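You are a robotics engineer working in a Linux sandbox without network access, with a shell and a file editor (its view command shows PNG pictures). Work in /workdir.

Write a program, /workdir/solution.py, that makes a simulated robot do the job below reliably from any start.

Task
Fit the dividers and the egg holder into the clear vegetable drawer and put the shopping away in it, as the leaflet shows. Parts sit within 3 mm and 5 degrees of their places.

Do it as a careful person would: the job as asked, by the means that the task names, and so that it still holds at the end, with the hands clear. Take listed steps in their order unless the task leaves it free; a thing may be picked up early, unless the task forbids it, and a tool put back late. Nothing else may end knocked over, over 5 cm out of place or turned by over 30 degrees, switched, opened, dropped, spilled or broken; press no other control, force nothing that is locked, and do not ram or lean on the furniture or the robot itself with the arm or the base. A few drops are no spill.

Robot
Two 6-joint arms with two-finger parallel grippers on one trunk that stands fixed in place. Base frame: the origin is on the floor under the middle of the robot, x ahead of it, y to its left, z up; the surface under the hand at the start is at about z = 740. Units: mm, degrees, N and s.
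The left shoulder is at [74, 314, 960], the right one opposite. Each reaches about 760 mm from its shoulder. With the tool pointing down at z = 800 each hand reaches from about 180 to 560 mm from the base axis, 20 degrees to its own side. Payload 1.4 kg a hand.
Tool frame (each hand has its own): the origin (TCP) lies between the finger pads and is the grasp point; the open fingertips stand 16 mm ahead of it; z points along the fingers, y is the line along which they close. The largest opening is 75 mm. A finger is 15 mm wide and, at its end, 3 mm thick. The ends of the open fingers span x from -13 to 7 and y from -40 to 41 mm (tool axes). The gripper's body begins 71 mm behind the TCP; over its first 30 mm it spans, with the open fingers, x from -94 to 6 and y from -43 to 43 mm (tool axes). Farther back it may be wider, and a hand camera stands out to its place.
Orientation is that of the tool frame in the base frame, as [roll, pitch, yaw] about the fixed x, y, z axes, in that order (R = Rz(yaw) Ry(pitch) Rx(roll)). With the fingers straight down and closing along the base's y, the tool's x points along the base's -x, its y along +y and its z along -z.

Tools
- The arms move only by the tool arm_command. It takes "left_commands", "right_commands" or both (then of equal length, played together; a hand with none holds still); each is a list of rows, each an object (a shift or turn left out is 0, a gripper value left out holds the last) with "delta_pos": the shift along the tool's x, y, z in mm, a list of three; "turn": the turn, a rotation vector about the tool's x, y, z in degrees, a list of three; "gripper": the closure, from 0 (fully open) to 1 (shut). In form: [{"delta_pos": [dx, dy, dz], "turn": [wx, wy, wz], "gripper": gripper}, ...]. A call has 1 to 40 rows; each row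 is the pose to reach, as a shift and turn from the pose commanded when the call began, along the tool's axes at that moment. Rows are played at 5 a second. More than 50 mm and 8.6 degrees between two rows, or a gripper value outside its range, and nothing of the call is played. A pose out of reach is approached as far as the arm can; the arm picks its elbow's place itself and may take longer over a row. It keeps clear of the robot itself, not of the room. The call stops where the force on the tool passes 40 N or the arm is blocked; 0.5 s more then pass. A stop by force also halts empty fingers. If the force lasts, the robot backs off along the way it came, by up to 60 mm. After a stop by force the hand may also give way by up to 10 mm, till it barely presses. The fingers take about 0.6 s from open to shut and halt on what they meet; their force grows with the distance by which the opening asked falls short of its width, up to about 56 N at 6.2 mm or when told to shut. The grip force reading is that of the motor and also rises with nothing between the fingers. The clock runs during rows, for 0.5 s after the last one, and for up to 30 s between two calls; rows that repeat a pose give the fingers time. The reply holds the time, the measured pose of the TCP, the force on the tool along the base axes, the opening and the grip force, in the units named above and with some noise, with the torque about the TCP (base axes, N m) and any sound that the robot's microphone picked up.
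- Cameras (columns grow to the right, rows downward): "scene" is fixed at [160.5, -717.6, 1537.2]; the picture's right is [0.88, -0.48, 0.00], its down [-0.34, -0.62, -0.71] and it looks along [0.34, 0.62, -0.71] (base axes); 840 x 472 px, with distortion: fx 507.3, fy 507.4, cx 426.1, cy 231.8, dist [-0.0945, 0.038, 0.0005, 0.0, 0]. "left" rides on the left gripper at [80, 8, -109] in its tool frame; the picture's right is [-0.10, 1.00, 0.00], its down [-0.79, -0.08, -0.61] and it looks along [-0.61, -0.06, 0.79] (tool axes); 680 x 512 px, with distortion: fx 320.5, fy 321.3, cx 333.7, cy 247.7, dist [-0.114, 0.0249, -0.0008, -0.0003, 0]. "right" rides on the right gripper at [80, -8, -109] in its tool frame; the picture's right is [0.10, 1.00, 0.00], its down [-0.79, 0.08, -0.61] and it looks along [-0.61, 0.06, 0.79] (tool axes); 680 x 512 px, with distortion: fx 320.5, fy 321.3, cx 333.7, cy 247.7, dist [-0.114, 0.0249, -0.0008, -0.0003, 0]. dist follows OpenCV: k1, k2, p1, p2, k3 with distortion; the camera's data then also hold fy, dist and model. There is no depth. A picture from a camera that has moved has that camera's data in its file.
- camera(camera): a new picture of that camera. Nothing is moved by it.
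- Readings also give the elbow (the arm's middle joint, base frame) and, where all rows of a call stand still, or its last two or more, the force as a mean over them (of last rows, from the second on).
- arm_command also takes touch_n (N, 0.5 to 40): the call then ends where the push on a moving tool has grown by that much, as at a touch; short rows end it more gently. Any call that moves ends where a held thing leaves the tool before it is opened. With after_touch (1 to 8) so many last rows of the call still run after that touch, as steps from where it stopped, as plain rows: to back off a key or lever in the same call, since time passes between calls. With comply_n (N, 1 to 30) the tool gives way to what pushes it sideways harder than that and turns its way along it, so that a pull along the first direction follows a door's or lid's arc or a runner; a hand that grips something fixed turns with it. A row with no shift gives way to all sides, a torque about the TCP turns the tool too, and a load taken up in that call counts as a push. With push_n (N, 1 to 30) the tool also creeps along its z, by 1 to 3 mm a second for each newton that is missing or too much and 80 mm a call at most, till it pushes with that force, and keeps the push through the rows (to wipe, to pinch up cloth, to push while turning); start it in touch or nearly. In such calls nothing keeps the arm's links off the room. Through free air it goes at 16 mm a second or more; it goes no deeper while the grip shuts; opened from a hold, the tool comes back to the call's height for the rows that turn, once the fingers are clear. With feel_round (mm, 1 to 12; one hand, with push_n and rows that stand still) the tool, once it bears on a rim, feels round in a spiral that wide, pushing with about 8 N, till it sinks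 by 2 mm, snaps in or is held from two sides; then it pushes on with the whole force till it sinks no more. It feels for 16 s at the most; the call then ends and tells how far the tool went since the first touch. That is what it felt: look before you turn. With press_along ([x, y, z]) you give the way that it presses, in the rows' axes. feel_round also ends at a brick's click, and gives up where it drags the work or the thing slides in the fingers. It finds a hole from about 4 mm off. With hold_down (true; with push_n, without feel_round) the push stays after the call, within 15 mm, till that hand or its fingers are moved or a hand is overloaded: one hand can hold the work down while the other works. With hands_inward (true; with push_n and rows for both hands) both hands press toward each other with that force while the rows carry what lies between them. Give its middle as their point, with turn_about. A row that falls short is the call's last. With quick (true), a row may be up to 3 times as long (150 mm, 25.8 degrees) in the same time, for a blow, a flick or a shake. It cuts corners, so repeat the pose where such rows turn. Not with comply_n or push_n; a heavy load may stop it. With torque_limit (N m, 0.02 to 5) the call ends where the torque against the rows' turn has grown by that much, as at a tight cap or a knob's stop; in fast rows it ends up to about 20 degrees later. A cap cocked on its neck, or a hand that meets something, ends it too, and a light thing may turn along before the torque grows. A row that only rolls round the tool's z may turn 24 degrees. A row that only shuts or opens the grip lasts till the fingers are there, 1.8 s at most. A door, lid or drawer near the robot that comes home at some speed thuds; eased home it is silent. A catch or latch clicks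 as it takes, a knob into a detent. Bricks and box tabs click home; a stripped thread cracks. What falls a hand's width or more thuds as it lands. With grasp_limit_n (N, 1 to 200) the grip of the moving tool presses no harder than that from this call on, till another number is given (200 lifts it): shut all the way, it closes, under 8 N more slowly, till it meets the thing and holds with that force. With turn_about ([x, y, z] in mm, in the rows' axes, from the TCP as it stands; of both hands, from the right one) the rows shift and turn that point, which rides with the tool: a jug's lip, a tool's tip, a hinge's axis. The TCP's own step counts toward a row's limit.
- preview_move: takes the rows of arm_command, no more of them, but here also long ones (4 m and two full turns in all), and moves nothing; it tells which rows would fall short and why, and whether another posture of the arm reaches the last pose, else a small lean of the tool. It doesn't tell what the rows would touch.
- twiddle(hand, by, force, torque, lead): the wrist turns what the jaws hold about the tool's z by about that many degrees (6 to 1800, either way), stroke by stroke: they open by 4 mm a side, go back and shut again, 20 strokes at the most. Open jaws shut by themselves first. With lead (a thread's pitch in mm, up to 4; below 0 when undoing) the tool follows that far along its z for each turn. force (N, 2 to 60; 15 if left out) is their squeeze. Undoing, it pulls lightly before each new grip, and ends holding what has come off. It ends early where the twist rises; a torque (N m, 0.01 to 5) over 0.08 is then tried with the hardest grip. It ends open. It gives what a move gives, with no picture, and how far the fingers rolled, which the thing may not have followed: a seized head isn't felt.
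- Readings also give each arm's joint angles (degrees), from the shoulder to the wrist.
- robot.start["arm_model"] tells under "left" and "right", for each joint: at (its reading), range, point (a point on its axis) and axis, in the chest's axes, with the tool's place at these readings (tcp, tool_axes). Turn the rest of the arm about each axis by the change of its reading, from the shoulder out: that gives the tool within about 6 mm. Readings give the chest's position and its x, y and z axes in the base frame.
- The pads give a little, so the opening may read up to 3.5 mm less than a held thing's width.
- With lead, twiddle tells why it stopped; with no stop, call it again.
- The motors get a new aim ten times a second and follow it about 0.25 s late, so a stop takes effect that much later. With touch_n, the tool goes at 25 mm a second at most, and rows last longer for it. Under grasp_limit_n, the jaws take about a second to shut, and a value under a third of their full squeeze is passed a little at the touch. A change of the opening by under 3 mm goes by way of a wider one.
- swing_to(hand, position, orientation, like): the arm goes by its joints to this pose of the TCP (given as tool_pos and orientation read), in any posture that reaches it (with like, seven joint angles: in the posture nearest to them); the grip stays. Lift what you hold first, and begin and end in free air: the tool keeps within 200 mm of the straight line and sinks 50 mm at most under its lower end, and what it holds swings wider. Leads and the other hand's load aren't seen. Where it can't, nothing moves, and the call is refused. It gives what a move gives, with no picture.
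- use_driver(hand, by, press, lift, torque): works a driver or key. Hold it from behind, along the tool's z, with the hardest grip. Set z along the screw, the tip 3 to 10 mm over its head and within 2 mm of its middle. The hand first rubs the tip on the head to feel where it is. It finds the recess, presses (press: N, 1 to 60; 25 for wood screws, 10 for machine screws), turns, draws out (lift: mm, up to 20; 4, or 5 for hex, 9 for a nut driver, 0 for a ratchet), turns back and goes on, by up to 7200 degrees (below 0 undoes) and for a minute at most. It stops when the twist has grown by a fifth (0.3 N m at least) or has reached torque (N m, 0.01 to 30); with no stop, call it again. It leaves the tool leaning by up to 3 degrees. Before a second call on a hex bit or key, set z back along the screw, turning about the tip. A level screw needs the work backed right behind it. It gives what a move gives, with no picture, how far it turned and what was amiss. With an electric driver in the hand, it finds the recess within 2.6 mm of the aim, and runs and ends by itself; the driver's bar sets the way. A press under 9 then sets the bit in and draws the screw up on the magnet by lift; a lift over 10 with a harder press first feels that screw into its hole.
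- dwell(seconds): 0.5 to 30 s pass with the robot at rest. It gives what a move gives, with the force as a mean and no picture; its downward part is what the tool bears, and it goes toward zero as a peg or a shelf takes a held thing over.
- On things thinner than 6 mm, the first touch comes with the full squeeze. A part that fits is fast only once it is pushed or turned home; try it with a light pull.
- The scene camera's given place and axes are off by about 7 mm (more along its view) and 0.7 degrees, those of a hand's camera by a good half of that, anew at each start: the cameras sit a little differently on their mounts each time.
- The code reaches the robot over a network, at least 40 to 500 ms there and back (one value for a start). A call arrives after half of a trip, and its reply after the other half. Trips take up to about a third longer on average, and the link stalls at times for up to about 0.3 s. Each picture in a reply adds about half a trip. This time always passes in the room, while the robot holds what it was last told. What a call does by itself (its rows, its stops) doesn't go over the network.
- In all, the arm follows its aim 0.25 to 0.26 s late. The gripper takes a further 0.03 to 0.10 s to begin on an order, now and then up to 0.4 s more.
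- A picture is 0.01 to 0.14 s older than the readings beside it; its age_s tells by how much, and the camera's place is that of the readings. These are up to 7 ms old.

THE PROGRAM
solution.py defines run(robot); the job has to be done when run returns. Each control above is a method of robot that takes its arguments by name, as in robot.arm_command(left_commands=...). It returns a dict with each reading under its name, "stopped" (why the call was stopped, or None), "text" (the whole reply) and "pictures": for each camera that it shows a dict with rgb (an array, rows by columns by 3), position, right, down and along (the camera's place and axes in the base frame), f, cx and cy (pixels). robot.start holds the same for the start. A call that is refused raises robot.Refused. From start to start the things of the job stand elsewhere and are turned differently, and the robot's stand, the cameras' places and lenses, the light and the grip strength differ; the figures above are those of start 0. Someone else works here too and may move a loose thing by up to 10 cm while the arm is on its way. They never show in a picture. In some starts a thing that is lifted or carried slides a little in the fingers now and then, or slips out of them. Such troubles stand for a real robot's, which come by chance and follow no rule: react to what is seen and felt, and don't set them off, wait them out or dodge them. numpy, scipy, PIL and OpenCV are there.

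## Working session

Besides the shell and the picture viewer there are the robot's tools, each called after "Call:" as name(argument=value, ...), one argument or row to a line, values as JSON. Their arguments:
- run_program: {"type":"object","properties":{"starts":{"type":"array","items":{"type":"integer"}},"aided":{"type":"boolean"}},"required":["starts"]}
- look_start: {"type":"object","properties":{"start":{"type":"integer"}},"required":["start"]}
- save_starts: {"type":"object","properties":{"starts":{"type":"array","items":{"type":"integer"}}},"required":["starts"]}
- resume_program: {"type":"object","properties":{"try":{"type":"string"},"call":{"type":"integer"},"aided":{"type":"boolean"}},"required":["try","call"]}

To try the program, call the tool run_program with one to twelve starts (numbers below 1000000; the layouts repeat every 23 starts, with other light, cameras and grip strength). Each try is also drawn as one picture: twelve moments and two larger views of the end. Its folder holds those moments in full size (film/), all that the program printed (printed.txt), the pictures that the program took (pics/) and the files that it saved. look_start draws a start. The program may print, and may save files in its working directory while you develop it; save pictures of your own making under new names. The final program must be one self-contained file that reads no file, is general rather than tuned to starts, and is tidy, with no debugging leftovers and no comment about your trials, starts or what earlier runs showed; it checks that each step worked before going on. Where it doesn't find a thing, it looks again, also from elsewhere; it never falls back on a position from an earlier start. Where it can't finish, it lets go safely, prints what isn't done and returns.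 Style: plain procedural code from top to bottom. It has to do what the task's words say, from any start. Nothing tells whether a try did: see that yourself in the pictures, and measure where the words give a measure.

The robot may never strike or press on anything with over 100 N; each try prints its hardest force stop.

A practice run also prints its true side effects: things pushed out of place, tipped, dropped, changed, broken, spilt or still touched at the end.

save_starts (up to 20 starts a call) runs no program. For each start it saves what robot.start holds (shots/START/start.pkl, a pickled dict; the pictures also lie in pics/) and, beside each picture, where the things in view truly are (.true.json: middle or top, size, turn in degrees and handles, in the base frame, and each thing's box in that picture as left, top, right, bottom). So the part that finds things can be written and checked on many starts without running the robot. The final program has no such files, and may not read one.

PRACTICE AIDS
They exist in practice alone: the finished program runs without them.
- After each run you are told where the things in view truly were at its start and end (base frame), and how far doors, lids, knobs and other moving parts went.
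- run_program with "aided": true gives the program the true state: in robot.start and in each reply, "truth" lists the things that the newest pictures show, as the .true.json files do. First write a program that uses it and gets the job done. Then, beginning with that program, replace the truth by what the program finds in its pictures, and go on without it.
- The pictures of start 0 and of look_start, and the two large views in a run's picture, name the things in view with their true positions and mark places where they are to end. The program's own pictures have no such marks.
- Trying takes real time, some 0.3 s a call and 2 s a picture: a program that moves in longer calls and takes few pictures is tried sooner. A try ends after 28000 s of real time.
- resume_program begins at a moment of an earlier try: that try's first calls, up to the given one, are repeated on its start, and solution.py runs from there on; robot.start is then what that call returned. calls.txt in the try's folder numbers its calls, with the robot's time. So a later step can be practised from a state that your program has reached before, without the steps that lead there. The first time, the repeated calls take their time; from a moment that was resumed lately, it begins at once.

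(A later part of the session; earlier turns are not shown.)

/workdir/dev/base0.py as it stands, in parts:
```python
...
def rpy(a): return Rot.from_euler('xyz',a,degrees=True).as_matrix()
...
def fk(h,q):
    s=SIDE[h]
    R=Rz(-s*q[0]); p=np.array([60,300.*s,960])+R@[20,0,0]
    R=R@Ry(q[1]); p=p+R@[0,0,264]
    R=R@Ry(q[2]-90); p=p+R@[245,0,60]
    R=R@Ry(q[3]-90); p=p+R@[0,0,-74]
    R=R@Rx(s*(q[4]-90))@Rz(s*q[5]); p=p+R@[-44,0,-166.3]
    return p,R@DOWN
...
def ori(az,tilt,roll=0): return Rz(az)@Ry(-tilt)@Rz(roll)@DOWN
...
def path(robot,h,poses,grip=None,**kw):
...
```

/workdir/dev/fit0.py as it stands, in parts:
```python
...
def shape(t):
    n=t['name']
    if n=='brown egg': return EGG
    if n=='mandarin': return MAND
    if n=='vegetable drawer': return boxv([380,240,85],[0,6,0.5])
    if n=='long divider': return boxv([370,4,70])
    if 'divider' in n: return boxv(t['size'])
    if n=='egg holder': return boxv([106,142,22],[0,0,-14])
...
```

```bash
cd /workdir; mkdir -p dev/src; cat > dev/src/10_geometry.py <<'E'
"""Fits the dividers and the egg holder into the vegetable drawer and puts the shopping away.

One Kalman filter holds the pose of every thing and the errors of the arms' readings; it is fed
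with the outlines that the cameras see. Grasps are searched for against a model of the room, and
every step is checked with a picture. Units: mm, degrees, N. Poses are 4 x 4 matrices.
"""
import cv2
import numpy as np
from scipy.spatial.transform import Rotation

# ---------------------------------------------------------------- poses

X, Y, Z = np.eye(3)


def shift(x=0.0, y=0.0, z=0.0):
    """Translation; arrays give a stack of poses."""
    x, y, z = np.broadcast_arrays(x, y, z)
    pose = np.tile(np.eye(4), x.shape + (1, 1))
    pose[..., :3, 3] = np.stack([x, y, z], -1)
    return pose


def spin(axis, degrees):
    """Rotation about an axis; an array of angles gives a stack of poses."""
    angle = np.radians(degrees)[..., None, None]
    k = cross_matrix(axis)
    pose = np.tile(np.eye(4), angle.shape[:-2] + (1, 1))
    pose[..., :3, :3] += np.sin(angle) * k + (1 - np.cos(angle)) * (k @ k)
    return pose


def cross_matrix(v):
    return np.array([[0, -v[2], v[1]], [v[2], 0, -v[0]], [-v[1], v[0], 0]])


def inverse(pose):
    return np.linalg.inv(pose)


def carry(pose, points):
    """Points (n x 3) moved by a pose, or by each pose of a stack."""
    return points @ np.swapaxes(pose[..., :3, :3], -1, -2) + pose[..., None, :3, 3]


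def moved(pose, offset):
    """The pose shifted along the axes of the frame that it is given in."""
    offset = np.asarray(offset, float)
    return shift(offset[..., 0], offset[..., 1], offset[..., 2]) @ pose


def from_six(six):
    """Pose from a shift and a rotation vector."""
    pose = shift(*six[:3])
    pose[:3, :3] = Rotation.from_rotvec(six[3:], degrees=True).as_matrix()
    return pose


def to_six(pose):
    turn = Rotation.from_matrix(pose[..., :3, :3]).as_rotvec(degrees=True)
    return np.concatenate([pose[..., :3, 3], turn], -1)


def adjoint(pose):
    """Maps a small shift and turn along the pose's own axes to a twist about the base origin."""
    axes = pose[:3, :3]
    turn = np.radians(axes)
    return np.block([[axes, cross_matrix(pose[:3, 3]) @ turn], [np.zeros((3, 3)), turn]])


def norm(v):
    return np.linalg.norm(v, axis=-1)


def unit(v):
    return v / (norm(v)[..., None] + 1e-12)


def heading(pose):
    return np.degrees(np.arctan2(pose[..., 1, 0], pose[..., 0, 0]))


def slant(pose):
    """Angle between the pose's z axis and the vertical."""
    return np.degrees(np.arccos(np.clip(pose[..., 2, 2], -1, 1)))


def grid(*axes):
    """Every combination of the values, as one flat array for each axis."""
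    return [a.ravel().astype(float) for a in np.meshgrid(*axes, indexing='ij')]


def span(low, high, step):
    return np.linspace(low, high, int(np.ceil(abs(high - low) / step)) + 1)


# ---------------------------------------------------------------- the arms

SIDE = {'left': 1, 'right': -1}
OTHER = {'left': 'right', 'right': 'left'}
JOINT_LOW = np.array([-148, -88, 2, -88, 2, -118.0])
JOINT_HIGH = np.array([173, 118, 175, 88, 178, 118.0])
SHOULDER = {hand: np.array([60.0, 300 * side, 960]) for hand, side in SIDE.items()}
UPPER_ARM, FOREARM = 264.0, np.hypot(245, 60)
ELBOW_BEND = np.degrees(np.arctan2(60, 245))
DOWN = spin(Y, 180.0)
FLANGE = shift(-44, 0, -166.3) @ DOWN
FULL_OPEN = 75.0


def pointing(azimuth, tilt, roll=0.0):
    """Tool pointing down, rolled about itself, then tilted toward the azimuth."""
    return spin(Z, azimuth) @ spin(-Y, tilt) @ spin(Z, roll) @ DOWN


def arm_links(hand, q):
    """The frames of the six joints and of the tool, and each joint's axis in its own frame."""
    side = SIDE[hand]
    axes = [-side * Z, Y, Y, Y, side * X, side * Z]
    offsets = [SHOULDER[hand], (20, 0, 0), (0, 0, UPPER_ARM), (245, 0, 60), (0, 0, -74), (0, 0, 0)]
    angles = q - np.array([0, 0, 90, 90, 90, 0])
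    links = [np.eye(4)]
    for k in range(6):
        links.append(links[-1] @ shift(*offsets[k]) @ spin(axes[k], angles[..., k]))
    return links[1:] + [links[-1] @ FLANGE], axes


def forward(hand, q):
    return arm_links(hand, q)[0][-1]


def backward(hand, tool):
    """Joint angles, elbow up, for a tool pose or a stack of them; NaN where the arm is too short."""
    side = SIDE[hand]
    wrist = tool @ inverse(FLANGE)
    arm = wrist[..., :3, 3] - SHOULDER[hand]
    swing = np.degrees(np.arctan2(arm[..., 1], arm[..., 0]))
    turn = spin(Z, -swing) @ wrist
    pitch = np.arctan2(turn[..., 0, 2], turn[..., 2, 2])
    sideways = -np.arcsin(np.clip(turn[..., 1, 2], -1, 1))
    roll = np.arctan2(turn[..., 1, 0], turn[..., 1, 1])
    out = np.hypot(arm[..., 0], arm[..., 1]) - 20 + 74 * np.sin(pitch)
    up = arm[..., 2] + 74 * np.cos(pitch)
    cosine = (out ** 2 + up ** 2 - UPPER_ARM ** 2 - FOREARM ** 2) / (2 * UPPER_ARM * FOREARM)
    bend = np.arccos(np.where(abs(cosine) < 1, cosine, np.nan))
    lift = np.arctan2(out, up) - np.arctan2(FOREARM * np.sin(bend), UPPER_ARM + FOREARM * np.cos(bend))
    lift, elbow, pitch = np.degrees(lift), np.degrees(bend) + ELBOW_BEND, np.degrees(pitch)
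    return np.stack([-side * swing, lift, elbow, pitch - lift - elbow + 180,
                     90 + side * np.degrees(sideways), side * np.degrees(roll)], -1)


def joint_room(q):
    """Degrees left to the nearest joint limit or to the stretched elbow; negative out of reach."""
    room = np.minimum(q - JOINT_LOW, JOINT_HIGH - q).min(-1)
    return np.nan_to_num(np.minimum(room, (q[..., 2] - ELBOW_BEND - 6) / 2), nan=-99)


def gravity_torque(hand, q, load):
    """Rough torque (N m) that the arm's own weight and a load (kg) put on each joint."""
    links, axes = arm_links(hand, q)
    at = [link[..., :3, 3] for link in links]
    masses = [(1, 1.2, (at[1] + at[2]) / 2), (2, 1.0, (at[2] + at[3]) / 2), (3, 0.45, (at[3] + at[4]) / 2),
              (4, 0.4, at[4]), (5, 0.6, at[4] - 70 * links[5][..., :3, 2]), (5, load, at[6])]
    torque = []
    for k in range(6):
        lever = sum(mass * (centre - at[k]) for link, mass, centre in masses if link >= k)
        torque.append((np.cross(lever, -9.81e-3 * Z) * (links[k][..., :3, :3] @ axes[k])).sum(-1))
    return np.stack(torque, -1)


E
python3 - <<'E'
import sys; sys.path.insert(0,'dev')
exec(open('dev/src/10_geometry.py').read())
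import base0,pickle,glob
q=np.array([10,30,70,50,80,20.])
for h in SIDE:
    T=forward(h,q); p,R=base0.fk(h,q); print(abs(T[:3,3]-p).max(),abs(T[:3,:3]-R).max(),backward(h,T),backward(h,np.stack([T,T])).shape,gravity_torque(h,q,0))
print(abs(pointing(20.,30.,10.)[:3,:3]-base0.ori(20,30,10)).max())
for f in sorted(glob.glob('runs/011*/log.pkl'))[:4]:
  L=pickle.load(open(f,'rb'))
  for h in SIDE:
    M=[]
    for e in L:
        if e['cam']==h:
            p=e['pic']; C=shift(*p['position']); C[:3,:3]=np.array([p['right'],p['down'],p['along']]).T
            T=shift(*e['state'][h+'_tool_pos']); T[:3,:3]=base0.rpy(e['state'][h+'_orientation'])
            M.append(to_six(inverse(T)@C))
    np.set_printoptions(precision=3); print(h,np.mean(M,0),np.std(M,0),p['f'],p['cx'],p['cy'],p['rgb'].shape,p['right'],p['position'],e['state']['chest position'])
E
```

```text
1.1368683772161603e-13 1.6653345369377348e-16 [10. 30. 70. 50. 80. 20.] (2, 6) [0.  9.4 5.5 0.6 0.1 0. ]
1.1368683772161603e-13 1.6653345369377348e-16 [10. 30. 70. 50. 80. 20.] (2, 6) [0.  9.4 5.5 0.6 0.1 0. ]
1.6653345369377348e-16
left [  79.807    8.445 -109.465  -28.386  -31.44    91.763] [0.374 0.213 0.26  0.038 0.034 0.036] 320.5 333.7 247.7 (512, 680, 3) [-0.079  0.997  0.012] [ 269.8  393.5 1080.3] [-0.0, -0.0, 960.0]
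right [  79.517   -7.121 -108.848  -30.536  -27.761   81.107] [0.699 0.588 0.178 0.054 0.053 0.031] 320.5 333.7 247.7 (512, 680, 3) [ 0.811  0.584 -0.021] [ 272.7 -475.3 1070.4] [-0.0, -0.0, 960.0]
left [  79.909    8.162 -109.415  -28.502  -31.362   91.689] [0.241 0.241 0.153 0.039 0.032 0.023] 320.5 333.7 247.7 (512, 680, 3) [-0.086  0.996  0.012] [ 269.9  392.7 1080.7] [0.0, -0.0, 960.2]
right [  79.562   -7.478 -109.013  -30.612  -27.711   80.998] [0.367 0.538 0.249 0.037 0.024 0.015] 320.5 333.7 247.7 (512, 680, 3) [ 0.809  0.587 -0.018] [ 272.1 -476.2 1070.9] [0.0, -0.0, 960.2]
left [  80.124    8.262 -109.593  -28.364  -31.384   91.781] [0.322 0.286 0.206 0.027 0.069 0.02 ] 320.5 333.7 247.7 (512, 680, 3) [-0.087  0.996  0.011] [ 270.2  393.  1080. ] [0.1, -0.2, 960.1]
right [  80.071   -7.07  -109.123  -30.47   -27.73    81.137] [0.723 0.423 0.374 0.036 0.043 0.049] 320.5 333.7 247.7 (512, 680, 3) [ 0.813  0.582 -0.019] [ 271.3 -474.3 1070.1] [0.1, -0.2, 960.1]
left [  79.895    8.194 -109.348  -28.462  -31.283   91.725] [0.29  0.221 0.222 0.046 0.037 0.033] 320.5 333.7 247.7 (512, 680, 3) [-0.083  0.997  0.014] [ 269.2  392.7 1080. ] [-0.1, -0.1, 959.9]
right [  79.615   -7.228 -109.069  -30.608  -27.638   81.072] [0.565 0.721 0.296 0.085 0.044 0.015] 320.5 333.7 247.7 (512, 680, 3) [ 0.809  0.587 -0.018] [ 272.3 -475.5 1070.7] [-0.1, -0.1, 959.9]
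```

```bash
cd /workdir; python3 - <<'E'
import pickle,cv2,numpy as np
L=pickle.load(open('runs/007_start0/log.pkl','rb'))
def crop(i,x0,y0,x1,y1,s):
    im=np.ascontiguousarray(L[i]['pic']['rgb'][::-1,::-1,::-1][y0:y1,x0:x1]); im=(255*(im/255.)**.6).astype(np.uint8)
    return cv2.resize(im,None,fx=s,fy=s,interpolation=cv2.INTER_CUBIC)
a=crop(28,130,150,450,310,3); b=crop(19,130,150,450,310,3)
c=crop(17,220,290,480,440,3.2)[:480,:832]; d=crop(19,470,280,600,430,3.2)[:480,:416]; e=crop(31,260,270,470,470,2.4)[:480]
row=np.hstack([c,d,e]); top=np.hstack([a,b]); row=cv2.copyMakeBorder(row,0,0,0,top.shape[1]-row.shape[1],0)
cv2.imwrite('view/b.png',np.vstack([top,row]))
E
```

```text
(no output)
```

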